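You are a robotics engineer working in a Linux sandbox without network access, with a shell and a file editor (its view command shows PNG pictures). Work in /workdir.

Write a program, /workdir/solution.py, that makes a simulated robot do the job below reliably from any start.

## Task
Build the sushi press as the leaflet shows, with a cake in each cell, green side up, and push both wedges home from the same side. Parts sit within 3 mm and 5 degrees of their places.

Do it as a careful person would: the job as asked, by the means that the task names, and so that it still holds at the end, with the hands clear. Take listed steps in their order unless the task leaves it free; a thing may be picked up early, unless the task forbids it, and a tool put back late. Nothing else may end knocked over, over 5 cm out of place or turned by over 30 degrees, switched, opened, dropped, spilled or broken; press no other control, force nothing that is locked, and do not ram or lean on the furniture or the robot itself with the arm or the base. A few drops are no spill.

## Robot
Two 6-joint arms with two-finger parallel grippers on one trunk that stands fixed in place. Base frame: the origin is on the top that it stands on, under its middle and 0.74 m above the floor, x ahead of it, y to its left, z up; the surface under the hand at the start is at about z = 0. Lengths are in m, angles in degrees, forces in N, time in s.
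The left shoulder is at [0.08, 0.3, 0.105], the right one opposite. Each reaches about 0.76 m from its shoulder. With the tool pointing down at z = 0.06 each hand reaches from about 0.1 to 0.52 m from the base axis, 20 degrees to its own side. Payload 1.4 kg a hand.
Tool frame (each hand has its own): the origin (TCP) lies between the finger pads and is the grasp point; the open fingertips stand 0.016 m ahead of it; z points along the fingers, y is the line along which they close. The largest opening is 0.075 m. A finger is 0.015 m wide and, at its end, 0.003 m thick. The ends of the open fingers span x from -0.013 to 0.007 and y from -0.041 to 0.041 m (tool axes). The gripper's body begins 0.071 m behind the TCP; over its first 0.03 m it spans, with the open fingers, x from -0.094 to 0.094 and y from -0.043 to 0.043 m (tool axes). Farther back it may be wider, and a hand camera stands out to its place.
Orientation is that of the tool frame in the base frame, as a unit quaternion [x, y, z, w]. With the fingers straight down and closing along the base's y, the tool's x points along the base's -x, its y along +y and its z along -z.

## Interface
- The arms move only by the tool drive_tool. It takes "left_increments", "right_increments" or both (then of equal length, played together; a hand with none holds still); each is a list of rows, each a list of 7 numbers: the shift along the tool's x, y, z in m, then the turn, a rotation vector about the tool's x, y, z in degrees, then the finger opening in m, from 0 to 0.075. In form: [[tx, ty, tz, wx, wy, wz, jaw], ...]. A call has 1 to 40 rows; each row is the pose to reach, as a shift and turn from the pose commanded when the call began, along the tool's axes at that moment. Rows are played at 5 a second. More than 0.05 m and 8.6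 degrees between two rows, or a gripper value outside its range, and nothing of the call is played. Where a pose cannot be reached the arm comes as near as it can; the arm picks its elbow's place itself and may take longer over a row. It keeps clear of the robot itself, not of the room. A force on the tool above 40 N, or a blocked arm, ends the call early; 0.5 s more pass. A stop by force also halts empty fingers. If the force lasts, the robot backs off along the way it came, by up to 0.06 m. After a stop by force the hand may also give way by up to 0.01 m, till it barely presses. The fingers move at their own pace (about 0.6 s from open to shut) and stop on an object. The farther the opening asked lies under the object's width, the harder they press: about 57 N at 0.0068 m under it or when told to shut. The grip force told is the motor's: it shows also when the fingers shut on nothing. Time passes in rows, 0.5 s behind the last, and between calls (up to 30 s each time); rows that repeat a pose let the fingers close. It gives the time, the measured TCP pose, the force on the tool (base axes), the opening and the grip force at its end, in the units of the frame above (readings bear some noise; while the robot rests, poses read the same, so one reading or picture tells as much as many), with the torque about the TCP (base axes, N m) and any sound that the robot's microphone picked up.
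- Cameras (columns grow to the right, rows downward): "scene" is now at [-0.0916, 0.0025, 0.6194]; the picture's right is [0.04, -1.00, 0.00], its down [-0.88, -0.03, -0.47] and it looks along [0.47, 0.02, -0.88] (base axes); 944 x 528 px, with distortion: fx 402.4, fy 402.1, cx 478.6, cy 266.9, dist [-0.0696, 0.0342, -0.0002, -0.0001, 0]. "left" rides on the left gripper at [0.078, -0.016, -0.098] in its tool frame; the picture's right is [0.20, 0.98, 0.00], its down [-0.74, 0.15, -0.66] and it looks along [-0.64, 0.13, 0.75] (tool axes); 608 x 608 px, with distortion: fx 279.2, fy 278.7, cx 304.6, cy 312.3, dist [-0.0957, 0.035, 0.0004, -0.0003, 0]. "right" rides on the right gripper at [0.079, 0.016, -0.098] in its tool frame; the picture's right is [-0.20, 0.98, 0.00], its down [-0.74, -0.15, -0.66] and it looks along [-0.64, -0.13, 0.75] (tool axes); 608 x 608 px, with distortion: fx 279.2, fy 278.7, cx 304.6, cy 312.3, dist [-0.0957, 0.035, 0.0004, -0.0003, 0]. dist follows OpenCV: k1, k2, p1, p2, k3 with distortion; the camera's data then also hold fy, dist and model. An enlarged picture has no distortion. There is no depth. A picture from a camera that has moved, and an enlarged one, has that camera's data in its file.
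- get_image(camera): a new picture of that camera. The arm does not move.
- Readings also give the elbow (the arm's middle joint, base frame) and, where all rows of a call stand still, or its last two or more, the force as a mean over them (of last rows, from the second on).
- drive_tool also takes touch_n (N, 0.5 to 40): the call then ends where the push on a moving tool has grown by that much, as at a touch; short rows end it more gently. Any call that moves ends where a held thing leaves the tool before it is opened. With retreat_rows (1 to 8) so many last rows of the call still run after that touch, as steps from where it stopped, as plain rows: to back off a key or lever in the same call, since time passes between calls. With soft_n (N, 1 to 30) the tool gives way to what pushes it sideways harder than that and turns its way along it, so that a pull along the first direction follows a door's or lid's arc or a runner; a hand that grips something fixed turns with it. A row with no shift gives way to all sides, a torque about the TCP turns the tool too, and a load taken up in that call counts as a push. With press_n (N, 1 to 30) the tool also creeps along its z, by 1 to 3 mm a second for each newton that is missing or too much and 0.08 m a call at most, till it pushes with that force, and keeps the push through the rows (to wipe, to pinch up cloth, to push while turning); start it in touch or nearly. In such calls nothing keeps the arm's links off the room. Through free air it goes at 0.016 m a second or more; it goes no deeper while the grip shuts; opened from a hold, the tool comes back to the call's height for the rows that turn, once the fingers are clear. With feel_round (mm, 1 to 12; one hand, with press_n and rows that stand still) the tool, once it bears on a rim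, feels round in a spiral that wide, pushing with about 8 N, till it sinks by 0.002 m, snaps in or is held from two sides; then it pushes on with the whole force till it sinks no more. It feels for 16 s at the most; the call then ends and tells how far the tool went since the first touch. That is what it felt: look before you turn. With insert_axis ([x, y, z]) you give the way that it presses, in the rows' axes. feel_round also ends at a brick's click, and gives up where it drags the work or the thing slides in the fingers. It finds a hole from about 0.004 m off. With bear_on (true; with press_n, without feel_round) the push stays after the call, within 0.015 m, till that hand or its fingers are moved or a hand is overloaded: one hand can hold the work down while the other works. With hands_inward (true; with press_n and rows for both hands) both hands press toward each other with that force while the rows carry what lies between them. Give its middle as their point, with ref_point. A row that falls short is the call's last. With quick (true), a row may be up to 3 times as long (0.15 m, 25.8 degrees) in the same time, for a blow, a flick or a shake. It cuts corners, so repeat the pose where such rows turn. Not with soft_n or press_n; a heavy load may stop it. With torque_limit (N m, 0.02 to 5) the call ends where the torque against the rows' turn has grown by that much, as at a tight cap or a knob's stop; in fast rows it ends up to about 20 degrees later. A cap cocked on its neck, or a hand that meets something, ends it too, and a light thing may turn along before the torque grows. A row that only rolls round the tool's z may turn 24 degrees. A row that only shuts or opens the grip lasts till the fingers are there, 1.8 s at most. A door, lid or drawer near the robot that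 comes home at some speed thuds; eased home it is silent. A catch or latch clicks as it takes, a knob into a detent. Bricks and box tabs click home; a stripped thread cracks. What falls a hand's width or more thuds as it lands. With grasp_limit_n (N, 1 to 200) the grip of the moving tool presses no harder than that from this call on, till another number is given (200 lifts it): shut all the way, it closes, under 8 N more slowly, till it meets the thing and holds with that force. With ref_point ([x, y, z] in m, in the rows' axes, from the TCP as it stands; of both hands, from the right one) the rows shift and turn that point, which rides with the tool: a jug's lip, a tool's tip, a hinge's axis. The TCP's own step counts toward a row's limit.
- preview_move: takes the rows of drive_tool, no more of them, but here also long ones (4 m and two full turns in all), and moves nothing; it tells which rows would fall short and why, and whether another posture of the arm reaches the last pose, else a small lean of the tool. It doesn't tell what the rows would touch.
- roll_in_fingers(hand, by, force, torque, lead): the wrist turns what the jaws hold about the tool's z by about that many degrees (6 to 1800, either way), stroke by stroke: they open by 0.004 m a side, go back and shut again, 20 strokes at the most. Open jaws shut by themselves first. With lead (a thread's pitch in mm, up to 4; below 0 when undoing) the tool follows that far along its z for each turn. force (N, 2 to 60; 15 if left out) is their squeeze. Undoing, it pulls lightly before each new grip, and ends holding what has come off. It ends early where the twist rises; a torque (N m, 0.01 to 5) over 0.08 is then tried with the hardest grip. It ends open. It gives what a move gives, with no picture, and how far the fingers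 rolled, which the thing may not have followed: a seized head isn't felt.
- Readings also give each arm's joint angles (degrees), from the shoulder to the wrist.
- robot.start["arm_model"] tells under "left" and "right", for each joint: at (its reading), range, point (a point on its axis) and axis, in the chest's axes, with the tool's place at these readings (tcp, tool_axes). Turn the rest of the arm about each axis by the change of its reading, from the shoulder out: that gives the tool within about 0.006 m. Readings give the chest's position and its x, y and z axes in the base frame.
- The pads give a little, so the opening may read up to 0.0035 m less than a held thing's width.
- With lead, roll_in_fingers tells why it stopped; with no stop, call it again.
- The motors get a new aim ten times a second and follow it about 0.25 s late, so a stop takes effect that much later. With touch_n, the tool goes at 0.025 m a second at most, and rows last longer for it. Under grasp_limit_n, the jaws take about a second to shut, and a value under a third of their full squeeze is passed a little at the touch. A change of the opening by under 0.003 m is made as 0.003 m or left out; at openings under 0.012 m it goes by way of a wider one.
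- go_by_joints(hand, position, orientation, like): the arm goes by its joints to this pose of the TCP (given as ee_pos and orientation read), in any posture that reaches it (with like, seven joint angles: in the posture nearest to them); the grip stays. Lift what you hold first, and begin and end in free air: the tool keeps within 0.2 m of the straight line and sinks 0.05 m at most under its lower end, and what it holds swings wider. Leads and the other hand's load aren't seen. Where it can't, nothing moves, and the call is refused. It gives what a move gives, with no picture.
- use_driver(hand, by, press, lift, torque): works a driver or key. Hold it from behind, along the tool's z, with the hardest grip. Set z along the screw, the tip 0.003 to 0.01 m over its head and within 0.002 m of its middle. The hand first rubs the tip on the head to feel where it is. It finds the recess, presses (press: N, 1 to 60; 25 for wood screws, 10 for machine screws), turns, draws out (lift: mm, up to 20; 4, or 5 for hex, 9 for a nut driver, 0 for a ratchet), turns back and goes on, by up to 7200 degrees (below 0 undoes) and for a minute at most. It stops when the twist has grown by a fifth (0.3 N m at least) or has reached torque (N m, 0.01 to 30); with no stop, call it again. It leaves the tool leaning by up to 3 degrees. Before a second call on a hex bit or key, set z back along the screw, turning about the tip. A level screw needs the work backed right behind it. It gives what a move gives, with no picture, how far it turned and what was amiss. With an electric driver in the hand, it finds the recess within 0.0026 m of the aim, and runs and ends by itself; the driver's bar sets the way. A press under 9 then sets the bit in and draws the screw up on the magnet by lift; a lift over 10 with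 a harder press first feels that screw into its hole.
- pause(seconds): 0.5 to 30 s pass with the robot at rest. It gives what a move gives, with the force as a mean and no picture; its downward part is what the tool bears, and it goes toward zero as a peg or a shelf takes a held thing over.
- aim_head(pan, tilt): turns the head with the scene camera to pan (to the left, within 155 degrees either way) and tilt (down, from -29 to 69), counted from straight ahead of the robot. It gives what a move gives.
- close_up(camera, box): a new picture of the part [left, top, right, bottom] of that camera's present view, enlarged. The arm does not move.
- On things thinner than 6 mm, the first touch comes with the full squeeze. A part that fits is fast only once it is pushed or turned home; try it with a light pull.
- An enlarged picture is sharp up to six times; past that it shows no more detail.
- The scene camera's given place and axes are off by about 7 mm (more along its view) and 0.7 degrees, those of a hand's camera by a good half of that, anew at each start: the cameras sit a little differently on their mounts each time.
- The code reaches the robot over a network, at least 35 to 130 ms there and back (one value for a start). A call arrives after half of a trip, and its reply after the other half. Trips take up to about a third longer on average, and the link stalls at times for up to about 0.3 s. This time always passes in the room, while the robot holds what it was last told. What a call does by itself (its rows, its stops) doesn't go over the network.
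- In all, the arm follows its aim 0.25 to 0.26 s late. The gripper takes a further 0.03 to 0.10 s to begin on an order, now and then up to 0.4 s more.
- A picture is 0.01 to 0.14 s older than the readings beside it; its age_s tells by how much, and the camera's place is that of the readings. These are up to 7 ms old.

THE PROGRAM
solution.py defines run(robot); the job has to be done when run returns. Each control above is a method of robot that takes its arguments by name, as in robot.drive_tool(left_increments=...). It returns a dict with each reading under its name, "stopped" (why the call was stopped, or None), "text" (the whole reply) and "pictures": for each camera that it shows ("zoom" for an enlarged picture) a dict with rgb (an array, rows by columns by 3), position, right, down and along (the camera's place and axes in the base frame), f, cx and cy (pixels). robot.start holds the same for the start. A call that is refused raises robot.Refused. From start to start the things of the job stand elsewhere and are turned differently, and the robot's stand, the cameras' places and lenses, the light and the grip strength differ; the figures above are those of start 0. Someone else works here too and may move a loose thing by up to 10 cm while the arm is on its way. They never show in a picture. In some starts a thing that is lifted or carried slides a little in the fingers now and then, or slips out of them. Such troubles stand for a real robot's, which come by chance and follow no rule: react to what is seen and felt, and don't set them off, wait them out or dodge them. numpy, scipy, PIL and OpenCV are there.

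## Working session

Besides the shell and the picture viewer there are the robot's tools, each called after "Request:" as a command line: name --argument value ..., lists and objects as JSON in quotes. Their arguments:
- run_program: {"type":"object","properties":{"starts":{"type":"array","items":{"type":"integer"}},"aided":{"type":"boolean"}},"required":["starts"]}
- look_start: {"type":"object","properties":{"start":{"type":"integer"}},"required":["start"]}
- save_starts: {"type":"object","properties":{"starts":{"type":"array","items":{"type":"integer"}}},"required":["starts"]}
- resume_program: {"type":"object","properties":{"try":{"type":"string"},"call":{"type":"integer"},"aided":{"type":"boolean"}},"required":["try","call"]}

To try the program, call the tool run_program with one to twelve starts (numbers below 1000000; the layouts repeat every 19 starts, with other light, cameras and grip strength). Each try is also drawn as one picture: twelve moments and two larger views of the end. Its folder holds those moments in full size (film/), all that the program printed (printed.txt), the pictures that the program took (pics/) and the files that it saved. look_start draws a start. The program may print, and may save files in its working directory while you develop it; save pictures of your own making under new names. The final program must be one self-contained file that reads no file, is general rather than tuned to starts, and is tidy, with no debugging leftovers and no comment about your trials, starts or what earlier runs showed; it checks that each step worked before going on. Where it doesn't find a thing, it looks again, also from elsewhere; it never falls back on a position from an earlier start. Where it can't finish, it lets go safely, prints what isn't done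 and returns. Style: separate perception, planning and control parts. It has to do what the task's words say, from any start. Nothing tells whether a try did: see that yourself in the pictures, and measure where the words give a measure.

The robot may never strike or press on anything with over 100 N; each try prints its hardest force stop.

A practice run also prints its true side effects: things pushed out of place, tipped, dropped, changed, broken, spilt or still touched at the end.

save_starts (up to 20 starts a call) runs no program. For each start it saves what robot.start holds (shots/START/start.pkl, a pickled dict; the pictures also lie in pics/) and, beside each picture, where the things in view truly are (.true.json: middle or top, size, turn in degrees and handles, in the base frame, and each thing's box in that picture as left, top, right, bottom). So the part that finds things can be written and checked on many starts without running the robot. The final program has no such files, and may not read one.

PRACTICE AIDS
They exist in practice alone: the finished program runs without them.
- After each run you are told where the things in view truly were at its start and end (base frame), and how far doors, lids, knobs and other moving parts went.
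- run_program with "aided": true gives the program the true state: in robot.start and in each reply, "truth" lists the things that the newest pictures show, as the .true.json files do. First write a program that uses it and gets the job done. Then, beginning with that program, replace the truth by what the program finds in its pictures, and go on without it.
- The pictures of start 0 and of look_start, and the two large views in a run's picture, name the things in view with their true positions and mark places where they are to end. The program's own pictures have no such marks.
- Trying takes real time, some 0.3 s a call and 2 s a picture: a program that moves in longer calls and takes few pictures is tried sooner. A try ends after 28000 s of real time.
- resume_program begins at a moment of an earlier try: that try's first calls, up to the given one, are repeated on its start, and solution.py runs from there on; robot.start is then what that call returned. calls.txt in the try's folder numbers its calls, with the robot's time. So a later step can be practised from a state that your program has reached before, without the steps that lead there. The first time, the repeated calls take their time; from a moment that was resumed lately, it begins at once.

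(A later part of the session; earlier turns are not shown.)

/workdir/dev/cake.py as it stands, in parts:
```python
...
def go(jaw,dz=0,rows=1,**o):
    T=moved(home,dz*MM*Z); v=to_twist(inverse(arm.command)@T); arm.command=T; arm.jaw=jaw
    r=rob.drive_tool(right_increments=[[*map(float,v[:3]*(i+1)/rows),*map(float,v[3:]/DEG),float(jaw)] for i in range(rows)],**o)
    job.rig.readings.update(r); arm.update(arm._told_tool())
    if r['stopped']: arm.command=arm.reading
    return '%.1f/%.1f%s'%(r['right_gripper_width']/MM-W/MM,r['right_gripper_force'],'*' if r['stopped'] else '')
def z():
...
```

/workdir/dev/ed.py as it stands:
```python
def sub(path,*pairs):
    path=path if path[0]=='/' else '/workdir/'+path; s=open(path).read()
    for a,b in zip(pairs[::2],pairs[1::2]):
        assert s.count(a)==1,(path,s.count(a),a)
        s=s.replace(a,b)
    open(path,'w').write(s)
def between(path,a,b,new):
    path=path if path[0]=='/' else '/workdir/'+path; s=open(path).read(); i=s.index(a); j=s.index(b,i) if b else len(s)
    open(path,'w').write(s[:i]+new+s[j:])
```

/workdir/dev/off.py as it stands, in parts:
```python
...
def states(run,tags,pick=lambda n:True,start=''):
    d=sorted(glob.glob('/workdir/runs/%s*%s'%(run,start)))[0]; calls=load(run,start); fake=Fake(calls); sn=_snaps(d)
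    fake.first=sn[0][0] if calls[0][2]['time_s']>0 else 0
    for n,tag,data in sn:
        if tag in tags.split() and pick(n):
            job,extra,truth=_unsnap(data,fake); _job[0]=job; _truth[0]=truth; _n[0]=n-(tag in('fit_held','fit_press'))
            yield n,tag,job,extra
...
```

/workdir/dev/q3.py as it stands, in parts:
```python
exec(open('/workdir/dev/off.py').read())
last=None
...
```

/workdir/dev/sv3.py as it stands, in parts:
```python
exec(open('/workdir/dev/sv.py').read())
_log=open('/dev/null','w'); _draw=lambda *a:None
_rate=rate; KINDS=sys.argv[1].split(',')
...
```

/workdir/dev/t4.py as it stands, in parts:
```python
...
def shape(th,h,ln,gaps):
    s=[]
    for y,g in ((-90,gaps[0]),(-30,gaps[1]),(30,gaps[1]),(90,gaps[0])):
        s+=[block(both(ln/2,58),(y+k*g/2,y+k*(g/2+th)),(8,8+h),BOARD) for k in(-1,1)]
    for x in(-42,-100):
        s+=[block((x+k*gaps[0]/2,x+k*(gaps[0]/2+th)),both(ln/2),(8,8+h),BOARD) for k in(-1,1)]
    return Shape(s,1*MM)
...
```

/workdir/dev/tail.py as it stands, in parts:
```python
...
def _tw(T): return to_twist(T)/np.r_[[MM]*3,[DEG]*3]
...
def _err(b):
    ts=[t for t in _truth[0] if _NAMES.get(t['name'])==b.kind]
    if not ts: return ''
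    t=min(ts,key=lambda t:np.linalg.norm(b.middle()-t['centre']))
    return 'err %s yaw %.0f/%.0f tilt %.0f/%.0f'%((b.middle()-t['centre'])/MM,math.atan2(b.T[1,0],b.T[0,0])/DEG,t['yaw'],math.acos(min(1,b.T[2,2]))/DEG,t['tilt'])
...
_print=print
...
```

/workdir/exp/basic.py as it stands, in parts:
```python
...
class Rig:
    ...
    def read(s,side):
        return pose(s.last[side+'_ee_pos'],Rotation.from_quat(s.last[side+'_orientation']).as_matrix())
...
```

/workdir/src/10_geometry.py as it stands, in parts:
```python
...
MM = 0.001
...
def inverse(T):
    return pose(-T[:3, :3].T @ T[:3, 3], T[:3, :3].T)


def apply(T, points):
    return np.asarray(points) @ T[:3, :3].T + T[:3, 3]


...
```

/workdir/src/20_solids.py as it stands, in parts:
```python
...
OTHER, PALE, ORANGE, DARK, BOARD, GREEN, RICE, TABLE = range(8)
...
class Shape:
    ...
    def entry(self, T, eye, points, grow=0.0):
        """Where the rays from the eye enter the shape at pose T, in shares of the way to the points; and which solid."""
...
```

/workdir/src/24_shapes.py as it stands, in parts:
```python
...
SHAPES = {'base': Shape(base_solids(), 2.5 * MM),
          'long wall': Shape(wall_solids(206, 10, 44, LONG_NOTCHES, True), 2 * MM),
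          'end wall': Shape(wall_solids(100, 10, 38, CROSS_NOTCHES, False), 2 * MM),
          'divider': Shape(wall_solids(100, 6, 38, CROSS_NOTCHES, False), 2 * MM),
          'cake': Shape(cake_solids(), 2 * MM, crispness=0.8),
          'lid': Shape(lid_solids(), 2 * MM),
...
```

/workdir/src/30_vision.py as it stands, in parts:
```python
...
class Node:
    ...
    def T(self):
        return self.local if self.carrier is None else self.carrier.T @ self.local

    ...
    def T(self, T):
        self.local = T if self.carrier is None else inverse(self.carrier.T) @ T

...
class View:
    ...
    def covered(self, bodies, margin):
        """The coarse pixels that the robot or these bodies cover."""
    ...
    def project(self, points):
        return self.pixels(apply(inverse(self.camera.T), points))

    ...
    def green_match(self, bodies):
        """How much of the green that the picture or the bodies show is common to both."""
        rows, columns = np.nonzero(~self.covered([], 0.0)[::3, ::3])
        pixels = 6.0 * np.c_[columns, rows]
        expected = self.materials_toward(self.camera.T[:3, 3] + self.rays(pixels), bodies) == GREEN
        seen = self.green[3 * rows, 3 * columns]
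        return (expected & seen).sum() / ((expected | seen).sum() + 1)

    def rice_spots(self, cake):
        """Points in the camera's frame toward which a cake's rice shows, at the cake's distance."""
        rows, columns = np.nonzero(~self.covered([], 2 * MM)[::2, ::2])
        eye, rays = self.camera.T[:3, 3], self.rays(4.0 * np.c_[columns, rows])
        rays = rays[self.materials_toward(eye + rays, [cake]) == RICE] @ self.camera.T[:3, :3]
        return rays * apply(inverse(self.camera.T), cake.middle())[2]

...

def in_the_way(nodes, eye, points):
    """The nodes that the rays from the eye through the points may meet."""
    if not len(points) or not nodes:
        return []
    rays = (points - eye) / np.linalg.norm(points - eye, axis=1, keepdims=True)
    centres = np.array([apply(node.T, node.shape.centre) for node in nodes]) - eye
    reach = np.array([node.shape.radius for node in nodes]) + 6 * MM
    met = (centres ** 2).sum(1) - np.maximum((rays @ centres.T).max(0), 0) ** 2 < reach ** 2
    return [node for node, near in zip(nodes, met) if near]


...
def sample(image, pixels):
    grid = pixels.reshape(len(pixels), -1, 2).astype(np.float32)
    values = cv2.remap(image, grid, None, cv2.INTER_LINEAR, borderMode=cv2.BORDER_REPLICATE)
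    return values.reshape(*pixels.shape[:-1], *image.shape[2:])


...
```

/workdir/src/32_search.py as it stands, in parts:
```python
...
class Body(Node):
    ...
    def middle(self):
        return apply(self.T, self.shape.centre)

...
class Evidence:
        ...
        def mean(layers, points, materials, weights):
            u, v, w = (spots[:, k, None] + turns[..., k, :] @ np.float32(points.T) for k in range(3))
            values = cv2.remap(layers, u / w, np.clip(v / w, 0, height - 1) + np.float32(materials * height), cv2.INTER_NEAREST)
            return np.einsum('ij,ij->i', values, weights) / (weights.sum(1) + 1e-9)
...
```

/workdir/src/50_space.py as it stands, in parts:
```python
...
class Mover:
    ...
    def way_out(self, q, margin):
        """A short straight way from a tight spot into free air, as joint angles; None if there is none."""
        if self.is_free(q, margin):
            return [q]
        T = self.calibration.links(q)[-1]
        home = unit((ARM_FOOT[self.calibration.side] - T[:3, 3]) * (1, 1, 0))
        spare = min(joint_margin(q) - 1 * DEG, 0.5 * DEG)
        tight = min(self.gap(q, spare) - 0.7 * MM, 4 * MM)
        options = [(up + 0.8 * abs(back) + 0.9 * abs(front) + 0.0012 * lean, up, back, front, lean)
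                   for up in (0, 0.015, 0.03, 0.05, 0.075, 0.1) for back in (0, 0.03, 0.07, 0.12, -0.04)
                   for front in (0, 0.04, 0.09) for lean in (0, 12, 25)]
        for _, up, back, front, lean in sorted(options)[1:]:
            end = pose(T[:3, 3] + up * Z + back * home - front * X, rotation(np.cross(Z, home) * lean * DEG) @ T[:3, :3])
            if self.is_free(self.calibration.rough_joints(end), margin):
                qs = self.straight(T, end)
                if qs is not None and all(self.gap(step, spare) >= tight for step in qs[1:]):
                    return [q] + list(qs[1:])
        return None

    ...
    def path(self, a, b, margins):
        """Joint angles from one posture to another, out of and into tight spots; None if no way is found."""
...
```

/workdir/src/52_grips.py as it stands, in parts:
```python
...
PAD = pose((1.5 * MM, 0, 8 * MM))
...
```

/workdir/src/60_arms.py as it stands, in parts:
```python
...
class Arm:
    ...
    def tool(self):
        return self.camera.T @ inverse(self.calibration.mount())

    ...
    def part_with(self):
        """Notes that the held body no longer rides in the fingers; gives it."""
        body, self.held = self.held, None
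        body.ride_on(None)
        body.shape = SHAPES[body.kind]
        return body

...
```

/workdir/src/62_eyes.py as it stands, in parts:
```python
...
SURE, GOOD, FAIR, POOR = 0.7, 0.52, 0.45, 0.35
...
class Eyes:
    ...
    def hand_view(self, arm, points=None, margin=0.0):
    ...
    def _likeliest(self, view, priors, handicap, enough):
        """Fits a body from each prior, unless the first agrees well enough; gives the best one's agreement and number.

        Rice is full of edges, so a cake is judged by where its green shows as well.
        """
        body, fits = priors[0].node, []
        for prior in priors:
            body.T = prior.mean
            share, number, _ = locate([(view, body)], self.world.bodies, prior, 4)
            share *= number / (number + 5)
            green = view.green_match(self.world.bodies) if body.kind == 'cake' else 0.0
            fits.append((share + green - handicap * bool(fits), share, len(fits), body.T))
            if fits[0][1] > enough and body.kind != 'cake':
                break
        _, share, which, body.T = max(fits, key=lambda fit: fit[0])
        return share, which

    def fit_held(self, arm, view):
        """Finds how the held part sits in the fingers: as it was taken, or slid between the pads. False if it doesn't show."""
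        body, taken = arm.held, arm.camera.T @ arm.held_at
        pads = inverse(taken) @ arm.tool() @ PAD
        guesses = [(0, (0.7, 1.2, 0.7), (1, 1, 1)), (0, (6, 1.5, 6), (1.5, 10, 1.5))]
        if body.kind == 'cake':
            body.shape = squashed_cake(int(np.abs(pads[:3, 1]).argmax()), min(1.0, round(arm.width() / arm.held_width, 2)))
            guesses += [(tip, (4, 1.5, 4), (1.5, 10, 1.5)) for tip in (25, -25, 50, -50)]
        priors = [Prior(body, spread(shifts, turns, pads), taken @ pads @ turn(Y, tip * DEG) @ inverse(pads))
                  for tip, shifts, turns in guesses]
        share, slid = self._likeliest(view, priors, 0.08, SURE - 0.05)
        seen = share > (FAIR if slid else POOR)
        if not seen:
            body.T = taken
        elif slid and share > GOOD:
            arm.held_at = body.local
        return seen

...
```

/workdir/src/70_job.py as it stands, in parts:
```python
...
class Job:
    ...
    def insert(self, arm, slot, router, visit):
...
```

```bash
cd /workdir && grep -n "def entry" -A18 src/20_solids.py; grep -n "class Body" -A40 src/32_search.py; grep -n "class Ground" -A50 src/32_search.py
```

```text
108:    def entry(self, T, eye, points, grow=0.0):
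109-        """Where the rays from the eye enter the shape at pose T, in shares of the way to the points; and which solid."""
110-        back = inverse(T)
111-        origin, rays = apply(back, eye), (points - eye) @ T[:3, :3]
112-        share, which = np.full(len(points), np.inf), np.zeros(len(points), int)
113-        to_centre = self.centre - origin
114-        along = rays @ to_centre / np.linalg.norm(rays, axis=1)
115-        near = np.nonzero(to_centre @ to_centre - along ** 2 < (self.radius + 2 * abs(grow)) ** 2)[0]
116-        if len(near):
117-            gap = (grow - self.planes[..., :3] @ origin - self.planes[..., 3]).T.astype(np.float32)
118-            normals = self.planes[..., :3].transpose(1, 0, 2).astype(np.float32)
119-            rays = rays[near].astype(np.float32).T
120-            enter = np.zeros((len(self.solids), len(near)), np.float32)
121-            leave = np.full_like(enter, np.inf)
122-            for normal, height in zip(normals, gap):
123-                rate = normal @ rays
124-                rate[np.abs(rate) < 1e-12] = 1e-12
125-                t = height[:, None] / rate
126-                np.maximum(enter, t, out=enter, where=rate < 0)
16:class Body(Node):
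17-    """A thing on the table, with the poses in which it was set down and the grips (tool poses) that failed on it.
18-
19-    Of a cross wall, `thickness` sums up what speaks for an end wall (above 0) or for a divider.
20-    """
21-    rested, failed_grips, thickness = (), (), 0.0
22-
23-    def __init__(self, kind, T):
24-        super().__init__(T, SHAPES[kind])
25-        self.kind, self.agreement, self.support, self.quality = kind, 0.0, 0.0, 0.0
26-
27-    def middle(self):
28-        return apply(self.T, self.shape.centre)
29-
30-    def corners(self):
31-        return apply(self.T, self.shape.corners)
32-
33-    def look_alikes(self):
34-        middle = pose(self.shape.centre)
35-        return [self.T @ middle @ flip @ inverse(middle) for flip in LOOK_ALIKES.get(self.kind, ())]
36-
37-    def level_spread(self, shifts, turns):
38-        """A covariance with deviations along and round the world's axes, at the thing's middle."""
39-        return spread(shifts, turns, inverse(self.T) @ pose(self.middle()))
40-
41-
42-class Ground:
43-    """The height of what is known to stand on the table."""
44-
45-    def __init__(self, bodies):
46-        self.bodies = list(bodies)
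47-
48-    def height(self, spots):
49-        spots = np.c_[np.asarray(spots)[:, :2], np.zeros(len(spots))]
50-        eye, heights = np.r_[spots[:, :2].mean(0), 100.0], np.zeros(len(spots))
51-        for body in self.bodies:
52-            heights = np.maximum(heights, eye[2] * (1 - body.shape.entry(body.T, eye, spots)[0]))
53-        return heights
54-
55-    def lift(self, body, eye):
56-        """Draws a body toward the eye till it no longer sinks into the ground; False if there was no need."""
42:class Ground:
43-    """The height of what is known to stand on the table."""
44-
45-    def __init__(self, bodies):
46-        self.bodies = list(bodies)
47-
48-    def height(self, spots):
49-        spots = np.c_[np.asarray(spots)[:, :2], np.zeros(len(spots))]
50-        eye, heights = np.r_[spots[:, :2].mean(0), 100.0], np.zeros(len(spots))
51-        for body in self.bodies:
52-            heights = np.maximum(heights, eye[2] * (1 - body.shape.entry(body.T, eye, spots)[0]))
53-        return heights
54-
55-    def lift(self, body, eye):
56-        """Draws a body toward the eye till it no longer sinks into the ground; False if there was no need."""
57-        points, toward = apply(body.T, body.shape.face_points), (eye - body.middle()) / (eye - body.middle())[2]
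58-        for rise in np.arange(14) * MM:
59-            raised = points + rise * toward
60-            if (self.height(raised) - raised[:, 2] > 1.5 * MM).mean() < 0.02:
61-                body.T = moved(body.T, (rise + MM * (rise > 0)) * toward)
62-                return rise > 0
63-        return False
64-
65-    def resting_prior(self, body, slack, twist):
66-        """Keeps a body flat on what is under it, unless that is uneven. Slack (mm) and twist (degrees) are level play."""
67-        middle, up = body.middle(), body.T[:3, np.abs(body.T[2, :3]).argmax()]
68-        lean = skew(up * np.sign(up[2])) @ Z
69-        level = pose(middle, rotation(lean)) @ pose(-middle) @ body.T
70-        corners = apply(level, body.shape.corners)
71-        bottom = corners[:, 2].min()
72-        feet = corners[corners[:, 2] < bottom + 3 * MM]
73-        heights = self.height(np.vstack([middle, feet + 0.08 * (middle - feet)]))
74-        if np.ptp(heights) < 2 * MM and np.linalg.norm(lean) < 7 * DEG and abs(heights[0] - bottom) < 12 * MM:
75-            play = 3 if body.kind == 'wedge' else 0.5
76-            return Prior(body, body.level_spread((slack, slack, 0.6), (play, play, twist)), moved(level, (heights[0] - bottom) * Z))
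77-        play = min(8.0, 0.3 / body.shape.radius)
78-        return Prior(body, body.level_spread((slack + 1, slack + 1, 4), (play, play, twist)))
79-
80-
81-class Evidence:
82-    """How each pixel of a view speaks for or against a material.
83-
84-    What is explained says nothing, but a cake may lie on the press. Of the boards, the parts that may lie on them say nothing.
85-    """
86-
87-    def __init__(self, view, explained, of_boards):
88-        self.view = view
89-        press = [body for body in explained if body.kind == 'base' or body.carrier in explained]
90-        cake_like = cv2.blur(view.chances[..., GREEN] + view.chances[..., RICE], (5, 5)) > 0.6
91-        strange = cake_like & view.covered(press, 2 * MM) & ~view.covered([body for body in explained if body.kind == 'cake'], 4 * MM)
92-        self.free = ~view.covered(explained, 2 * MM) | strange
```

```bash
cd /workdir && python3 - <<'E'
import sys,re; sys.path.insert(0,'dev')
from ed import *
s=open('src/30_vision.py').read()
a=s.index('    def rice_spots'); b=s.index('\n\ndef in_the_way')
s=s[:a]+'''    def grain_of(self, cake):
        """The points of a cake's rice that show here, in its own frame, and the pattern of its grains at them."""
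        rows, columns = np.nonzero(~self.covered([], 2 * MM)[::2, ::2])
        eye, rays = self.camera.T[:3, 3], self.rays(4.0 * np.c_[columns, rows])
        reach, which = cake.shape.entry(cake.T, eye, eye + rays)
        rice = np.isfinite(reach) & (cake.shape.materials[which] == RICE)
        points = apply(inverse(cake.T), eye + rays[rice] * reach[rice, None])
        return (points, self._grains(cake, points, np.zeros((1, 2)))[0]) if rice.sum() > 100 else None

    def grain_match(self, cake):
        """How well the grains once seen on a cake show again at its pose, give or take a millimetre."""
        if cake.grain is None:
            return 0.0
        points, pattern = cake.grain
        return float((self._grains(cake, points, np.array(list(itertools.product(np.arange(-2, 3) / 2, repeat=2)))) @ pattern).max())

    def _grains(self, cake, points, shifts):
        grey, scale = np.log(self.smooth.mean(-1) + 4), self.focal[0] * MM / np.linalg.norm(cake.middle() - self.camera.T[:3, 3])
        fine, broad = (cv2.GaussianBlur(grey, (0, 0), width * scale) for width in (0.4, 1.3))
        patterns = np.tanh(sample(fine - broad, self.project(apply(cake.T, points)) + scale * shifts[:, None]) / 0.04)
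        patterns -= patterns.mean(1, keepdims=True)
        return patterns / (np.linalg.norm(patterns, axis=1, keepdims=True) + 1e-6)
'''+s[b:]
open('src/30_vision.py','w').write(s)
sub('src/32_search.py','''or for a divider.
    """
    rested, failed_grips, thickness = (), (), 0.0''','''or for a divider.
    Of a held cake, `grain` is how its rice looked.
    """
    rested, failed_grips, thickness, grain = (), (), 0.0, None''')
sub('src/60_arms.py','''        body.shape = SHAPES[body.kind]
        return body''','''        body.shape, body.grain = SHAPES[body.kind], None
        return body''')
sub('src/62_eyes.py','''so a cake is judged by where its green shows as well.''','''so a cake is judged by its green and its grains as well.''',
'''            green = view.green_match(self.world.bodies) if body.kind == 'cake' else 0.0
            fits.append((share + green -''','''            looks = view.green_match(self.world.bodies) + view.grain_match(body) if body.kind == 'cake' else 0.0
            fits.append((share + looks -''',
'''        elif slid and share > GOOD:
            arm.held_at = body.local
''','''        elif body.kind == 'cake' and (not slid or view.grain_match(body) > 0.3):
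            arm.held_at, body.grain = body.local, view.grain_of(body)
        elif slid and share > GOOD:
            arm.held_at = body.local
''')
E
cat > dev/q.py <<'E'
exec(open('/workdir/dev/off.py').read())
import sys
_log=open('/dev/null','w')
for st in sys.argv[2:]:
  prev=None
  for n,tag,job,extra in states(sys.argv[1],'fit_held',start=st):
    arm=extra[0]; b=arm.held
    if b.kind!='cake': prev=None; continue
    _n[0]=n-1
    view=job.eyes.hand_view(arm)
    if prev and n-prev[3]<14: b.grain,arm.held_at,b.local=prev[:3]
    else: _print(); _print(st,end=': ')
    c=b.T; P=inverse(arm.tool()@PAD); seen=job.eyes.fit_held(arm,view); tw=_tw(P@b.T@inverse(P@c))
    e=_err(b); _print(n,'' if seen else 'UNSEEN','%.1f/%.1f'%(np.linalg.norm(tw[:3]),tw[4]),e[e.find('tilt')+5:],end=' | ')
    prev=(b.grain,arm.held_at,b.local,n)
E
python3 dev/q.py 045 36 19 23 22 24 25 2>&1 | cut -c1-300
```

```text
36: 288  0.3/0.3 1/0 | 293  0.2/-0.4 1/1 | 296  0.7/0.2 1/0 | 298  0.7/0.5 1/1 | 
36: 314  0.7/-1.4 1/0 | 319  0.4/0.7 1/2 | 321  0.4/0.5 0/0 | 324  0.4/-0.7 1/0 | 326  0.2/-0.7 1/0 | 
36: 372  0.4/0.9 8/9 | 378  1.7/4.3 5/0 | 380  0.4/0.0 15/20 | 383  0.4/0.5 16/21 | 385  0.6/-0.0 19/24 | 392  3.4/1.8 72/67 | 
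19: 346  0.3/0.1 1/0 | 353  0.3/0.3 0/1 | 356  0.4/0.1 0/1 | 358  0.7/0.2 0/1 | 
19: 379  0.6/0.1 0/0 | 385  5.6/-3.7 4/4 | 387  0.1/0.1 0/1 | 390  0.0/-0.0 1/1 | 392  0.2/0.1 0/2 | 
19: 451  1.0/0.2 1/0 | 457 UNSEEN 0.0/0.0 1/90 | 460 UNSEEN 0.0/-0.0 0/91 | 466 UNSEEN 0.0/-0.0 1/93 | 471 UNSEEN 0.0/-0.0 0/92 | 475 UNSEEN 0.0/-0.0 0/93 | 479 UNSEEN 0.0/0.0 0/95 | 
19: 535  1.4/-1.5 90/90 | 540  0.1/-0.6 1/1 | 543  0.1/-0.0 1/0 | 546  0.0/0.0 1/0 | 548  0.1/0.1 1/0 | 
23: 254  1.1/0.2 1/0 | 259  0.4/-1.2 1/1 | 262  0.1/-0.3 1/1 | 264  0.1/0.1 0/1 | 
23: 338  0.5/-1.2 1/0 | 343  0.1/-0.3 0/1 | 345  0.1/0.0 0/1 | 348  0.7/-0.1 0/1 | 350  0.2/0.1 0/1 | 
23: 366  0.8/0.7 1/0 | 373  1.4/-1.1 2/1 | 375  0.7/-0.7 1/1 | 378  0.3/0.1 0/1 | 380  0.1/0.1 0/1 | 
22: 220  1.0/-0.4 1/0 | 225  2.1/-0.8 1/1 | 227  0.5/-0.3 1/1 | 230  0.2/0.2 0/1 | 232  0.3/-0.2 1/1 | 
22: 247  0.7/-0.4 9/10 | 252  0.4/-1.4 1/1 | 254  0.4/-0.1 1/1 | 258  0.3/-0.1 0/1 | 260  0.1/0.0 0/1 | 
22: 276  0.5/0.4 1/0 | 282  4.7/-5.1 5/4 | 285  0.5/-0.2 1/1 | 287  0.2/-0.0 1/2 | 290  0.4/1.0 1/2 | 292  0.2/0.0 1/1 | 
24: 261  1.5/-0.1 1/0 | 266  0.1/0.0 0/1 | 268  0.1/0.1 0/1 | 272  0.2/-0.1 0/1 | 274  0.1/0.0 0/1 | 
24: 294  0.3/-0.3 1/0 | 299  0.2/0.2 1/1 | 302  0.2/-0.2 0/1 | 305  0.3/-0.8 1/0 | 307  0.2/0.8 1/1 | 
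24: 326  1.2/-0.1 0/0 | 331  0.2/-0.6 1/1 | 334  0.3/0.1 0/1 | 336  0.1/0.2 0/1 | 
25: 251  0.1/0.2 1/0 | 256  0.3/-0.3 0/1 | 260  0.3/-0.1 1/1 | 262  0.3/0.5 1/1 | 
25: 301  0.8/0.1 0/0 | 306  0.4/-0.8 1/1 | 308  0.1/-0.2 0/1 | 311  0.2/-0.3 0/1 | 313  0.1/0.1 0/1 | 
25: 331  1.0/0.6 1/0 | 337  0.5/-2.0 2/1 | 339  0.6/0.1 1/0 | 342  0.1/0.0 1/0 | 344  0.0/-0.1 1/1 | 
```

```bash
cd /workdir && python3 - <<'E'
import sys,re; sys.path.insert(0,'dev')
from ed import *
sub('src/50_space.py','for front in (0, 0.04, 0.09) for lean','for front in (0, 0.04, 0.09, -0.05) for lean')
sub('src/62_eyes.py','for tip in (25, -25, 50, -50)]','for tip in (25, -25, 50, -50, 75, -75, 100, -100)]',
'''            looks = view.green_match(self.world.bodies) + view.grain_match(body) if body.kind == 'cake' else 0.0
            fits.append((share + looks - handicap * bool(fits), share, len(fits), body.T))
            if fits[0][1] > enough and body.kind != 'cake':
                break
''','''            green, grain = (view.green_match(self.world.bodies), view.grain_match(body)) if body.kind == 'cake' else (0.0, 0.0)
            fits.append((share + green + grain - handicap * bool(fits), share, len(fits), body.T))
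            if grain > 0.45 or (fits[0][1] > enough and body.kind != 'cake'):
                break
''')
E
python3 dev/q.py 045 19 2>&1 | cut -c1-300; cat src/54_routes.py
```

```text
19: 346  0.3/0.1 1/0 | 353  0.3/0.3 0/1 | 356  0.4/0.1 0/1 | 358  0.7/0.2 0/1 | 
19: 379  0.6/0.1 0/0 | 385  5.8/-3.8 4/4 | 387  0.1/0.0 0/1 | 390  0.2/-0.0 0/1 | 392  0.4/0.2 0/2 | 
19: 451  1.0/0.2 1/0 | 457 UNSEEN 0.0/0.0 1/90 | 460 UNSEEN 0.0/-0.0 0/91 | 466 UNSEEN 0.0/-0.0 1/93 | 471 UNSEEN 0.0/-0.0 0/92 | 475 UNSEEN 0.0/-0.0 0/93 | 479 UNSEEN 0.0/0.0 0/95 | 
19: 535  1.4/-1.5 90/90 | 540  0.1/-0.6 1/1 | 543  0.1/-0.0 1/0 | 546  0.0/0.0 1/0 | 548  0.1/0.1 1/0 | 

# ======================================================================================
# Planning: the route of a part into its slot
# ======================================================================================
PARKED = {side: np.array([115 * s, 5, 5, 75, 0, 0]) * DEG for side, s in zip(SIDES, (1, -1))}
TIGHTEST, LOWEST, STEEPEST, FIRST_LIFT, RELAY_PRICE = 0.8 * MM, 1.3 * MM, 62 * DEG, 15 * MM, 4.0
TAKING_CLEARANCES = (1.3, 2.5, 4, 6, 9, 13)
CAMERA_CORNERS = MM * np.array([(x, y, z) for x, z in ((103, -81), (122, -104)) for y in (-40, 40)])
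HAND_CORNERS = np.vstack([FINGERS[1].corners, FINGERS[-1].corners, PALM.corners, CAMERA_CORNERS])


def arm_nodes(calibration, q, jaw):
    links = calibration.links(q)
    return [Node(links[k], shape) for k, shape in LINKS.items()] + hand_nodes(links[-1], jaw, calibration.mount())


def tightness(gap):
    return 3 * max(0.0, 1 - gap / (6 * MM)) ** 2 if gap >= TIGHTEST else math.inf


def hand_bottom(T):
    return (T[..., 2, :3] @ HAND_CORNERS.T).min(-1) + T[..., 2, 3]


def strain(calibration, poses, *shifts):
    """A price for tool poses, and the same shifted, by their lean and how near they bring the joints to their ends."""
    lean = np.arccos(np.clip(-poses[:, 2, 2], -1, 1))
    price, upright = np.full(len(poses), np.inf), lean < STEEPEST
    margin = np.min([joint_margin(calibration.rough_joints(pose(offset) @ poses[upright]))
                     for offset in (np.zeros(3),) + shifts], axis=0)
    price[upright] = np.where(margin > 2.5 * DEG, np.maximum(10 * DEG - margin, 0) / (4 * DEG), np.inf)
    return price + (lean / (50 * DEG)) ** 2


def finite_order(prices):
    order = np.argsort(prices, kind='stable')
    return order[np.isfinite(prices[order])]


class Visit:
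    """A stop of a hand at a part: the part's pose, the jaws' opening, and the shift that takes the open hand clear."""

    def __init__(self, side, grip, part, jaw, away, cost):
        self.side, self.grip, self.part, self.jaw, self.away, self.cost = side, grip, part, jaw, away, cost
        self.T, self.drop = part @ grip.T, None


class Router:
    """Chooses the arm and the grip that bring one part into a slot, if need be by way of a rest on the table."""

    def __init__(self, world, calibrations, body, slot):
        self.world, self.calibrations, self.body, self.slot = world, calibrations, body, slot
        self.grips, self.grip_poses = grips_of(body.kind)
        self.grip_costs = np.array([grip.cost for grip in self.grips])
        for T in body.failed_grips:
            self.grip_costs += 3 * np.exp(-np.linalg.norm((self.grip_poses - T) @ PAD[:, 3], axis=1) / (12 * MM))
        self.spaces = {side: Space(world.obstacles(without=body) + arm_nodes(calibrations[other], PARKED[other], WIDEST))
                       for side, other in (SIDES, SIDES[::-1])}
        self.way = world.base.T[:3, :3] @ slot.way
        self.seat_strains = {side: np.min([strain(calibrations[side], T @ self.grip_poses, (slot.clear - slot.drops[0]) * self.way)
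                                           for T in slot.poses(world.base, slot.drops[0])], axis=0) for side in SIDES}
        self.seats, self.onwards = {}, {}

    def visit(self, side, grip, part, clearances, taking=False):
        """The best way for the open hand to and from a part; None if there is none. To take it, the hand must keep clear of it."""
        calibration, T, options = self.calibrations[side], part @ grip.T, []
        q = calibration.rough_joints(T)
        for clearance in clearances:
            jaw = min(grip.width + 2 * clearance * MM, WIDEST)
            own = grip.own_gap(jaw, calibration.mount())
            if own < (TIGHTEST if taking else -1 * MM):
                continue
            mover = Mover(calibration, self.spaces[side], jaw)
            gap = mover.gap(q)
            if gap < TIGHTEST:
                break
            price = (1.0 if taking else 0.4) * tightness(max(own, TIGHTEST)) + max(TIGHTEST - own, 0) / MM
            options.append((price + tightness(gap) - 0.01 * clearance, price, gap, mover))
            if own > 8 * MM:
                break
        if not options:
            return None
        _, price, gap, mover = min(options, key=lambda option: option[0])
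        height = max(apply(part, self.body.shape.corners)[:, 2].max() - hand_bottom(T) + 12 * MM, 25 * MM)
        best = None
        for away in (height * Z, min(height / -T[2, 2], 70 * MM) * -T[:3, 2]):
            least = min([gap] + [mover.gap(calibration.rough_joints(moved(T, share * away))) for share in (1, 0.6, 0.3)])
            if price + tightness(least) < (best.cost - 0.2 if best else math.inf):
                best = Visit(side, grip, part, mover.jaw, away, price + tightness(least))
            if least > gap - 0.5 * MM:
                break
        return best

    def take(self, side, grip, part):
        return self.visit(side, grip, part, TAKING_CLEARANCES, taking=True)

    def seat(self, side, grip):
        """The best way to let the part go in its slot, priced with the arm's strain; None if there is none."""
        if (side, grip) not in self.seats:
            calibration, slot, best = self.calibrations[side], self.slot, None
            shut = Mover(calibration, self.spaces[side], grip.width)
            for drop in slot.drops:
                for part in slot.poses(self.world.base, drop):
                    T, out = part @ grip.T, (slot.clear - drop) * self.way
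                    price = strain(calibration, T[None], out)[0] + (drop - slot.drops[0]) / (5 * MM)
                    visit = price < (best.cost if best else math.inf) and self.visit(side, grip, part, (1.8, 3, 5))
                    if visit:
                        coming = min(shut.gap(calibration.rough_joints(moved(T, share * out))) for share in (1, 0.5))
                        visit.cost, visit.drop = visit.cost + price + tightness(coming + 1 * MM), drop
                        best = visit if visit.cost < (best.cost if best else math.inf) else best
            self.seats[side, grip] = best
        return self.seats[side, grip]

    def take_strains(self, side, part):
        poses = part @ self.grip_poses
        above = hand_bottom(poses) > apply(part, self.body.shape.corners)[:, 2].min()
        return np.where(above, strain(self.calibrations[side], poses, FIRST_LIFT * Z) + self.grip_costs, np.inf)

    def direct(self, part, patience=60):
        """The price and the first visit of the best route with no rest between."""
        rough = np.array([self.take_strains(side, part) for side in SIDES])
        total = rough + [self.seat_strains[side] for side in SIDES]
        best, chosen = math.inf, None
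        for k, i in zip(*np.unravel_index(finite_order(total.ravel()), total.shape)):
            if total[k, i] > best - 0.5 or patience < 0:
                break
            patience -= 1 if chosen else 0.1
            take = self.take(SIDES[k], self.grips[i], part)
            seat = take and total[k, i] + take.cost < best and self.seat(SIDES[k], self.grips[i])
            if seat and rough[k, i] + take.cost + seat.cost < best:
                best, chosen = rough[k, i] + take.cost + seat.cost, take
        return best, chosen

    def _room(self, points):
        """How far points are from everything on the table."""
        cell, corner = 5 * MM, self.world.zone()[:, 0]
        free = np.zeros(np.ceil(np.ptp(self.world.zone(), axis=1) / cell).astype(int), np.uint8)
        free[1:-1, 1:-1] = 1
        feet = [Node(pose(foot), LINKS[0]) for foot in ARM_FOOT.values()]
        for node in self.world.obstacles(without=self.body)[1:] + feet:
            for solid in node.shape.solids:
                outline = np.round((apply(node.T, solid.corners)[:, :2] - corner) / cell).astype(np.int32)
                cv2.fillConvexPoly(free, cv2.convexHull(np.ascontiguousarray(outline[:, ::-1])), 0)
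        cells = np.clip(np.round((points[..., :2] - corner) / cell).astype(int), 0, np.array(free.shape) - 1)
        return cv2.distanceTransform(free, cv2.DIST_L2, 3)[cells[..., 0], cells[..., 1]] * cell

    def relays(self):
        """Poses in which the part could rest on the bare table, their prices, and a guess at the price from there on."""
        shape, (low, high) = self.body.shape, self.world.zone()[1]
        spots = [(x, y, 0) for x in np.arange(0.09, 0.5, 0.035) for y in np.arange(low + 0.12, high - 0.1, 0.05)]
        places = np.array([pose(spot) @ turn(Z, yaw) for spot in spots for yaw in np.arange(0, 360, 30) * DEG])
        poses, prices, onwards = [], [], []
        for rest, turns in RESTS[self.body.kind]:
            T = lying(self.body.kind, rest)
            size = np.ptp(apply(T, shape.corners), axis=0)
            outline = apply(T, shape.face_points[:60]) @ np.swapaxes(places[:, :3, :3], 1, 2) + places[:, None, :3, 3]
            room = self._room(outline).min(1)
            here, room = places[room > 18 * MM] @ T, room[room > 18 * MM]
            onward = self._onward_guess(T, here)
            remote = np.linalg.norm(here[:, :2, 3] - (0.19, self.world.home[1] / 2), axis=1)
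            stranded = 16 + 10 * turns + 15 * remote
            for flip in symmetries(self.body.kind):
                poses.append(here @ flip)
                prices.append(RELAY_PRICE + 0.25 * size[2] / size[:2].min() + 2 * np.maximum(1 - room / (45 * MM), 0) + 3 * remote)
                onwards.append(np.minimum(onward, stranded))
        poses, prices = np.concatenate(poses), np.concatenate(prices)
        for T in self.body.rested:
            alike = np.abs((poses[:, :3, :3] * T[:3, :3]).sum(1)).min(1) > math.cos(40 * DEG)
            prices = prices + 8 * (alike & (np.linalg.norm(poses[:, :3, 3] - T[:3, 3], axis=1) < 0.08))
        return poses, prices, np.concatenate(onwards)

    def _onward_guess(self, rest, parts):
        """For parts that all lie as `rest` does: the price of the direct route, were nothing in the way of taking them."""
        held, guess = rest @ self.grip_poses, np.full(len(parts), np.inf)
        usable = (hand_bottom(held) > LOWEST) & (-held[:, 2, 2] > math.cos(STEEPEST))
        for side in SIDES:
            served = set()
            for i in finite_order(np.where(usable, self.grip_costs + self.seat_strains[side], np.inf))[:150]:
                grip = self.grips[i]
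                if grip.attitude not in served and self.seat(side, grip):
                    served.add(grip.attitude)
                    price = grip.cost + self.seat(side, grip).cost
                    guess = np.minimum(guess, price + strain(self.calibrations[side], parts @ grip.T, 30 * MM * Z))
        return guess

    def relay_guesses(self, side, grip):
        poses, prices, onwards = self.relays
        usable = np.nonzero(poses[:, 2, :3] @ grip.T[:3, 2] < -math.cos(STEEPEST))[0]
        tools, guesses = poses[usable] @ grip.T, np.full(len(poses), np.inf)
        guesses[usable] = np.where(hand_bottom(tools) > LOWEST, strain(self.calibrations[side], tools, 30 * MM * Z), np.inf)
        return guesses + prices + onwards

    def relay(self, side, grip, patience=8):
        """The price from here on and the visit that sets the held part down best."""
        poses, _, onwards = self.relays
        guesses, best, chosen = self.relay_guesses(side, grip), math.inf, None
        for j in finite_order(guesses):
            if guesses[j] > best - 1.5 or patience < 0:
                break
            patience -= 1 if chosen else 0.2
            put = self.visit(side, grip, poses[j], (1.8, 3, 5, 8))
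            if put:
                if j not in self.onwards:
                    self.onwards[j] = min(self.direct(poses[j], 10)[0], onwards[j] + 5)
                price = guesses[j] - onwards[j] + put.cost + self.onwards[j]
                if price < best:
                    best, chosen = price, put
        return best, chosen

    def lay_aside(self, side, grip):
        """For a part that sits too askew in the fingers to be set down level: a visit that lowers it to the table as it is."""
        poses, prices, _ = self.relays
        for spot in poses[finite_order(prices)[::40][:60], :3, 3]:
            tool = frame(spot, -Z, unit(np.cross(-Z, ARM_FOOT[side] - spot)))
            part = tool @ inverse(grip.T)
            part = moved(part, -min(apply(part, self.body.shape.corners)[:, 2].min(), hand_bottom(tool) - 4 * MM) * Z)
            roomy = self.spaces[side].gap([(moved(part, 12 * MM * Z), PART_CLOUDS[self.body.kind])]) > 10 * MM
            visit = roomy and self.visit(side, grip, part, (3, 5, 8))
            if visit:
                return visit
        return None

    def _relay_floors(self):
        """For each grip, the least that setting the part down and going on from there could cost."""
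        poses, prices, onwards = self.relays
        floors = np.full(len(self.grips), np.inf)
        _, examples, attitudes = np.unique(poses[:, 2].round(4), return_index=True, return_inverse=True, axis=0)
        for attitude, example in enumerate(examples):
            tools = poses[example] @ self.grip_poses
            usable = (hand_bottom(tools) > LOWEST) & (-tools[:, 2, 2] > math.cos(STEEPEST))
            floors[usable] = np.minimum(floors[usable], (prices + onwards)[attitudes == attitude].min())
        return floors

    def by_relay(self):
        """The price and the first visit of the best route that has a rest between."""
        options, best, chosen, floors = [], math.inf, None, self._relay_floors()
        for side in SIDES:
            rough, served = self.take_strains(side, self.body.T), {}
            for i in finite_order(rough + floors)[:600]:
                grip = self.grips[i]
                known = served.get(grip.attitude, (math.inf,))[0]
                take = rough[i] + floors[i] < known - 0.5 and self.take(side, grip, self.body.T)
                if take and rough[i] + floors[i] + take.cost < known:
                    served[grip.attitude] = rough[i] + floors[i] + take.cost, rough[i] + take.cost, take
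            options += [(price + self.relay_guesses(side, take.grip).min(initial=math.inf), price, take)
                        for _, price, take in served.values()]
        for guess, price, take in sorted(options, key=lambda option: option[0])[:5]:
            if guess < best - 1.5:
                total = price + self.relay(take.side, take.grip)[0]
                best, chosen = (total, take) if total < best else (best, chosen)
        return best, chosen

    def improvise(self):
        """For a part that no listed grip takes well: varies the grips, skewing them too, till one has room."""
        rng, part, ranked = np.random.default_rng(0), self.body.T, []
        upright = [grip for grip in self.grips if (part @ grip.T)[2, 2] < -0.45]
        for scale, count in ((1.7, 1500), (1, 250), (0.7, 200), (0.5, 200), (0.3, 150), (0.2, 150)):
            parents = [(side, grip) for _, side, grip in ranked[:12]] or list(itertools.product(SIDES, upright))
            for i in rng.integers(len(parents), size=count):
                side, grip = parents[i][0], parents[i][1].varied(rng, scale)
                ranked.append((self._shortfall(side, grip), side, grip))
            ranked.sort(key=lambda entry: entry[0])
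        takes = [(price, self.take(side, grip, part)) for price, side, grip in ranked[:30] if price < math.inf]
        return min(((price + take.cost, take) for price, take in takes if take), key=lambda t: t[0], default=(0, None))[1]

    def _shortfall(self, side, grip):
        """The price of taking the part with a grip, which goes on rising where the hand would collide."""
        calibration, T = self.calibrations[side], self.body.T @ grip.T
        price = grip.cost + strain(calibration, T[None], 2 * FIRST_LIFT * Z)[0]
        for clearance in TAKING_CLEARANCES if price < math.inf else ():
            jaw = min(grip.width + 2 * clearance * MM, WIDEST)
            if grip.own_gap(jaw, calibration.mount()) > 2 * MM:
                gap = Mover(calibration, self.spaces[side], jaw).gap(calibration.rough_joints(T))
                return price + 2 * tightness(max(gap, TIGHTEST)) + max(TIGHTEST - gap, 0) / (0.4 * MM)
        return math.inf

    def guess(self):
        """A quick guess at the price of the route."""
        return min([3 * RELAY_PRICE] + [(self.take_strains(side, self.body.T) + self.seat_strains[side]).min() for side in SIDES])

    def next_visit(self, side, grip):
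        """Where the held part goes: into the slot or, if that is too hard with this grip, onto the table."""
        seat = self.seat(side, grip)
        if seat and seat.cost < 2.5 * RELAY_PRICE:
            return seat
        price, put = self.relay(side, grip)
        return seat if seat and seat.cost < price else put or self.lay_aside(side, grip)


def choose_part(world, calibrations, slot):
    """The router of the loose part that is best for the slot, and the visit that takes it; None if none can be taken."""
    bodies = [body for body in world.loose() if body.kind == slot.kind]
    bodies = [body for body in bodies if world.on_press(body)] or bodies
    slots = [slot] + [s for s in world.slots if s.kind == slot.kind and s is not slot and not s.body]
    routers = [[Router(world, calibrations, body, s) for s in slots] for body in bodies]
    guesses = [[router.guess() for router in row] for row in routers]
    order = sorted(itertools.permutations(range(len(bodies))), key=lambda p: sum(guesses[i][k] for k, i in enumerate(p)))
    for router in dict.fromkeys(routers[p[0]][0] for p in order if p):
        price, visit = router.direct(router.body.T)
        if price > 2.5 * RELAY_PRICE:
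            price, visit = min((price, visit), router.by_relay(), key=lambda route: route[0])
        if visit is None or visit.cost > 3.5:
            rival = router.improvise()
            visit = rival if rival and (visit is None or rival.cost < visit.cost - 1) else visit
        if visit:
            return router, visit
    return None



def wedge_squeeze(world, calibrations, slot, further=0.0):
    """The visit in which one finger bears on the back of a post while the other pushes the wedge to its depth, or further.

    The opening then sets the depth, which the arm alone could not do as finely. The hand stands a little
    short, so that the finger behind the post is sure to touch it.
    """
    base, visits = world.base.T, []
    home, away, space = base @ slot.local, 30 * MM * Z, Space(world.obstacles(without=slot.body))
    for lean, price in ((12, 0), (9, 1), (16, 1)):
        along, closing = apply(turn(X, lean * DEG), np.array([-Z, Y]))
        tip = np.array([slot.local[0, 3], POST_HALF[1] * MM, POST_SHOULDER * MM]) + 8 * MM * along
        jaw = (tip[1] - slot.local[1, 3] - SHAPES['wedge'].low[1] - further) / closing[1]
        pads = tip - (jaw / 2 + 1.3 * MM) * closing - 8 * MM * along
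        for side, sign, sway in itertools.product(SIDES, (1, -1), (0, 15, -15, 30, -30)):
            T = base @ frame(pads, along, sign * closing) @ shift(z=4 * MM) @ turn(Y, sway * DEG) @ shift(z=-4 * MM) @ OFF_PAD
            cost = price + abs(sway) / 10 + strain(calibrations[side], T[None], away)[0]
            if cost < math.inf:
                cost += tightness(Mover(calibrations[side], space, WIDEST).gap(calibrations[side].rough_joints(T)))
            visits.append(Visit(side, Grip('wedge', inverse(home) @ T, jaw), home, WIDEST, away, cost))
    return min(visits, key=lambda visit: visit.cost)
```

```bash
cd /workdir && python3 - <<'E'
import sys,re; sys.path.insert(0,'dev')
from ed import *
sub('src/62_eyes.py','for tip in (25, -25, 50, -50, 75, -75, 100, -100)]','for tip in (25, -25, 50, -50)]')
E
sed -n 200,330p src/30_vision.py; grep -n "def rate" -A32 src/32_search.py
```

```text
def in_sight(eye, points, nodes, grow):
    """Which points the nodes, grown by that much, leave in sight of the eye."""
    seen = np.ones(len(points), bool)
    for node in in_the_way(nodes, eye, points):
        seen[seen] = node.shape.entry(node.T, eye, points[seen], grow)[0] > 1
    return seen


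def sample(image, pixels):
    grid = pixels.reshape(len(pixels), -1, 2).astype(np.float32)
    values = cv2.remap(image, grid, None, cv2.INTER_LINEAR, borderMode=cv2.BORDER_REPLICATE)
    return values.reshape(*pixels.shape[:-1], *image.shape[2:])


EDGE_RADIUS = 0.6 * MM


class Trace:
    """The visible edge points of one body in one view, and the picture's edges near them."""

    def __init__(self, view, body, bodies, most=700):
        self.view, self.body = view, body
        shape, T = body.shape, inverse(view.camera.T) @ body.T
        local = apply(T, shape.points)
        rays = local / np.linalg.norm(local, axis=1, keepdims=True)
        facing = -np.einsum('nki,ni->nk', shape.normals @ T[:3, :3].T, rays)
        end_on = np.abs(((shape.tangents @ T[:3, :3].T) * rays).sum(1)) > 0.97
        shown = (facing.max(1) > 0) & ~end_on & ~(shape.blunt & (facing.min(1) > 0))
        keep = np.nonzero((local[:, 2] > NEAREST) & view.inside(view.pixels(local)) & shown)[0]
        keep = keep[::max(1, len(keep) // (2 * most))]
        keep = keep[view.unhidden(apply(body.T, shape.points[keep]), bodies)]
        self.index = keep[::max(1, round(len(keep) / most))]
        self.facing = facing[self.index]
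        self.points = self._rounded(rays[self.index] @ T[:3, :3])
        self.grain = float(np.clip(0.35 * MM * view.focal[0] / np.median(local[:, 2]), 1.0, 2.5))
        if len(self.index):
            self._expect(bodies)

    def _rounded(self, rays):
        """Where the edges show, as they are a little rounded: outlines where the rays graze them, creases midway."""
        shape = self.body.shape
        normals, tangents = shape.normals[self.index], shape.tangents[self.index]
        outward, grazed = normals.sum(1), np.cross(tangents, rays)
        shown = np.where(self.facing.min(1, keepdims=True) < 0, grazed * (grazed * outward).sum(1, keepdims=True), outward)
        shown /= np.linalg.norm(shown, axis=1, keepdims=True) + 1e-12
        axis = outward / np.maximum(1 + (normals[:, 0] * normals[:, 1]).sum(1, keepdims=True), 0.5)
        return shape.points[self.index] + EDGE_RADIUS * shape.convex[self.index, None] * (shown - axis)

    def _frame(self):
        """Each point's pixel, the edge's direction there and its pixels to the mm."""
        view, T = self.view, inverse(self.view.camera.T) @ self.body.T
        origin = view.pixels(apply(T, self.points))
        along = view.pixels(apply(T, self.points + MM * self.body.shape.tangents[self.index])) - origin
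        scale = np.linalg.norm(along, axis=1, keepdims=True)
        return origin, along / scale, scale

    def _expect(self, bodies):
        """What should show on the inner and on the outer side of each point."""
        view, shape, rows = self.view, self.body.shape, np.arange(len(self.index))
        origin, along, _ = self._frame()
        front, across = self.facing.argmax(1), along[:, ::-1] * (1, -1)
        inward = view.project(apply(self.body.T, self.points + MM * shape.flanks[self.index, front])) - origin
        self.inward = np.sign((inward * across).sum(1))
        self.inner = shape.flank_materials[self.index][rows, front]
        beside = view.camera.T[:3, 3] + view.rays(origin - 3 * self.inward[:, None] * across)
        self.alike = view.materials_toward(beside, bodies) == self.inner

    def _colour_weights(self, grid):
        """How well the colours on both sides of each place across the edge suit it."""
        step, material = 3 * self.inward[:, None, None] * self.across[:, None], self.inner[:, None]
        inner = self.view.look_up(self.view.likeness, grid + step, material)
        outer = np.where(self.alike[:, None], self.view.look_up(self.view.likeness, grid - step, material),
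                         1 - 0.85 * self.view.look_up(self.view.chances, grid - step, material))
        least = 0.15 + self.view.glare * GLOSS[material]
        return least + (1 - least) * inner * outer

    def measure(self, reach):
        """Looks across each edge point, that many pixels both ways."""
        view = self.view
        self.origin, along, scale = self._frame()
        self.across = along[:, ::-1] * (1, -1)
        steps = np.arange(-reach - 2, reach + 3)
        grid = self.origin[:, None] + steps[:, None] * self.across[:, None]
        aside = (np.clip(0.8 * scale, 1.0, 3.0) * along)[:, None]
        rows = [sample(view.smooth, grid + k * aside) for k in (-1, 0, 1)]
        profile = sum(rows) / 3
        slope = np.linalg.norm(profile[:, 2:] - profile[:, :-2], axis=2) / 2
        drift = np.linalg.norm(rows[2] - rows[0], axis=2)[:, 1:-1] / (2 * np.linalg.norm(aside, axis=2))
        contrast = np.maximum(slope - drift, 0) / (profile[:, 1:-1].mean(2) + 40)
        before, here, after = slope[:, :-2], slope[:, 1:-1], slope[:, 2:]
        strength = np.where((here >= before) & (here > after), contrast[:, 1:-1], 0)
        self.strength = strength ** 2 / (strength ** 2 + 0.025 ** 2) * self._colour_weights(grid[:, 2:-2])
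        self.offsets = steps[2:-2] + np.clip((after - before) / np.maximum(2 * (2 * here - before - after), 1e-6), -0.5, 0.5)
        best = np.argsort(-self.strength, axis=1)[:, :6]
        self.peak_strength = np.take_along_axis(self.strength, best, 1)
        self.peak_offsets = np.take_along_axis(self.offsets, best, 1)

    def linearise(self):
        """How far each point has moved across its edge, and how that changes with the pose of each node concerned."""
        view, body = self.view, self.body
        T = inverse(view.camera.T) @ body.T
        local = apply(T, self.points)
        gone = ((view.pixels(local) - self.origin) * self.across).sum(1)
        g = self.across * view.focal / local[:, 2:]
        g = np.c_[g, -(g * local[:, :2]).sum(1) / local[:, 2]]
        h = g @ T[:3, :3]
        slopes = {body: np.c_[h, np.cross(self.points, h)], view.camera: -np.c_[g, np.cross(local, g)]}
        if body.carrier is not None:
            slopes[body.carrier] = slopes.get(body.carrier, 0) + slopes[body] @ adjoint(inverse(body.local))
        return gone, slopes

    def weights(self):
        """What each point counts. The edges of a cake's stalks may show one upon another, and then count once."""
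        if self.body.kind != 'cake':
            return np.ones(len(self.index))
        spacing = 2 * np.median(self._frame()[2])
        return 1 / np.maximum(1 - np.linalg.norm(self.origin[:, None] - self.origin, axis=2) / spacing, 0).sum(1)

    def pull(self, gone, width):
        """The offset to the likely edge of each point, and how far it is to be trusted."""
        gaps = self.peak_offsets - gone[:, None]
        weights = self.peak_strength * np.exp(-0.5 * (gaps / (width * self.grain)) ** 2)
        total = weights.sum(1)
        return (weights * gaps).sum(1) / np.maximum(total, 1e-9), total / (total + 0.15), weights.max(1)


def spread(shifts, turns, about=None):
    """The covariance of a pose from deviations (mm, degrees) along and round the axes of a frame given in its own."""
    C = np.diag(np.r_[np.broadcast_to(shifts, 3) * MM, np.broadcast_to(turns, 3) * DEG] ** 2)
    return C if about is None else adjoint(about) @ C @ adjoint(about).T

187:def rate(body, views, known, ground, score, slack=2):
188-    """Fits a sighted body to the pictures' edges, on what is under it, and notes how good a find it is."""
189-    for _ in range(2):
190-        prior = ground.resting_prior(body, slack + 0.02 * body.shape.radius / MM, np.clip(0.25 / body.shape.radius, 2.2, 6.0))
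191-        body.agreement, number, _ = locate([(view, body) for view in views], known + [body], prior, 2)
192-        if body.agreement < 0.3 or not ground.lift(body, views[0].camera.T[:3, 3]):
193-            break
194-    body.quality = (0.75 * body.agreement + 0.25 * score) * number / (number + 8)
195-    body.support = support(body.agreement, number)
196-    return body
197-
198-
199-def end_shift(body, views, bodies, reach):
200-    """The shift along a long thing that brings its ends to where they show. Its long edges would agree anywhere."""
201-    start, pairs, gains = body.T, [(view, body) for view in views], {}
202-    for along in np.arange(-reach, reach + MM, 2 * MM):
203-        body.T = start @ shift(x=along)
204-        gains[along] = support(*agreement(trace_all(pairs, bodies, 4, 2000), 2.0)) - abs(along) / (4 * MM)
205-    body.T = start
206-    return shift(x=max(gains, key=gains.get))
207-
208-
209-def search(wanted, views, known, zone, least=0.5, refuted=()):
210-    """Looks for things, given as {kind: how many}, that the known bodies don't explain. Gives the new bodies.
211-
212-    The last view is the widest; large things are sighted in that one alone, small ones in the first that shows them.
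213-    A find counts less where the like of it has been refuted before.
214-    """
215-    ground, sightings = Ground(b for b in known if b.kind in ('base',) + BOARDS or b.carrier in known), []
216-    of_boards = bool(wanted.keys() & BOARDS)
217-    for number, view in enumerate(views):
218-        evidence = Evidence(view, [b for b in known if b.kind not in BOARDS or of_boards], of_boards)
219-        for kind, count in wanted.items():
```

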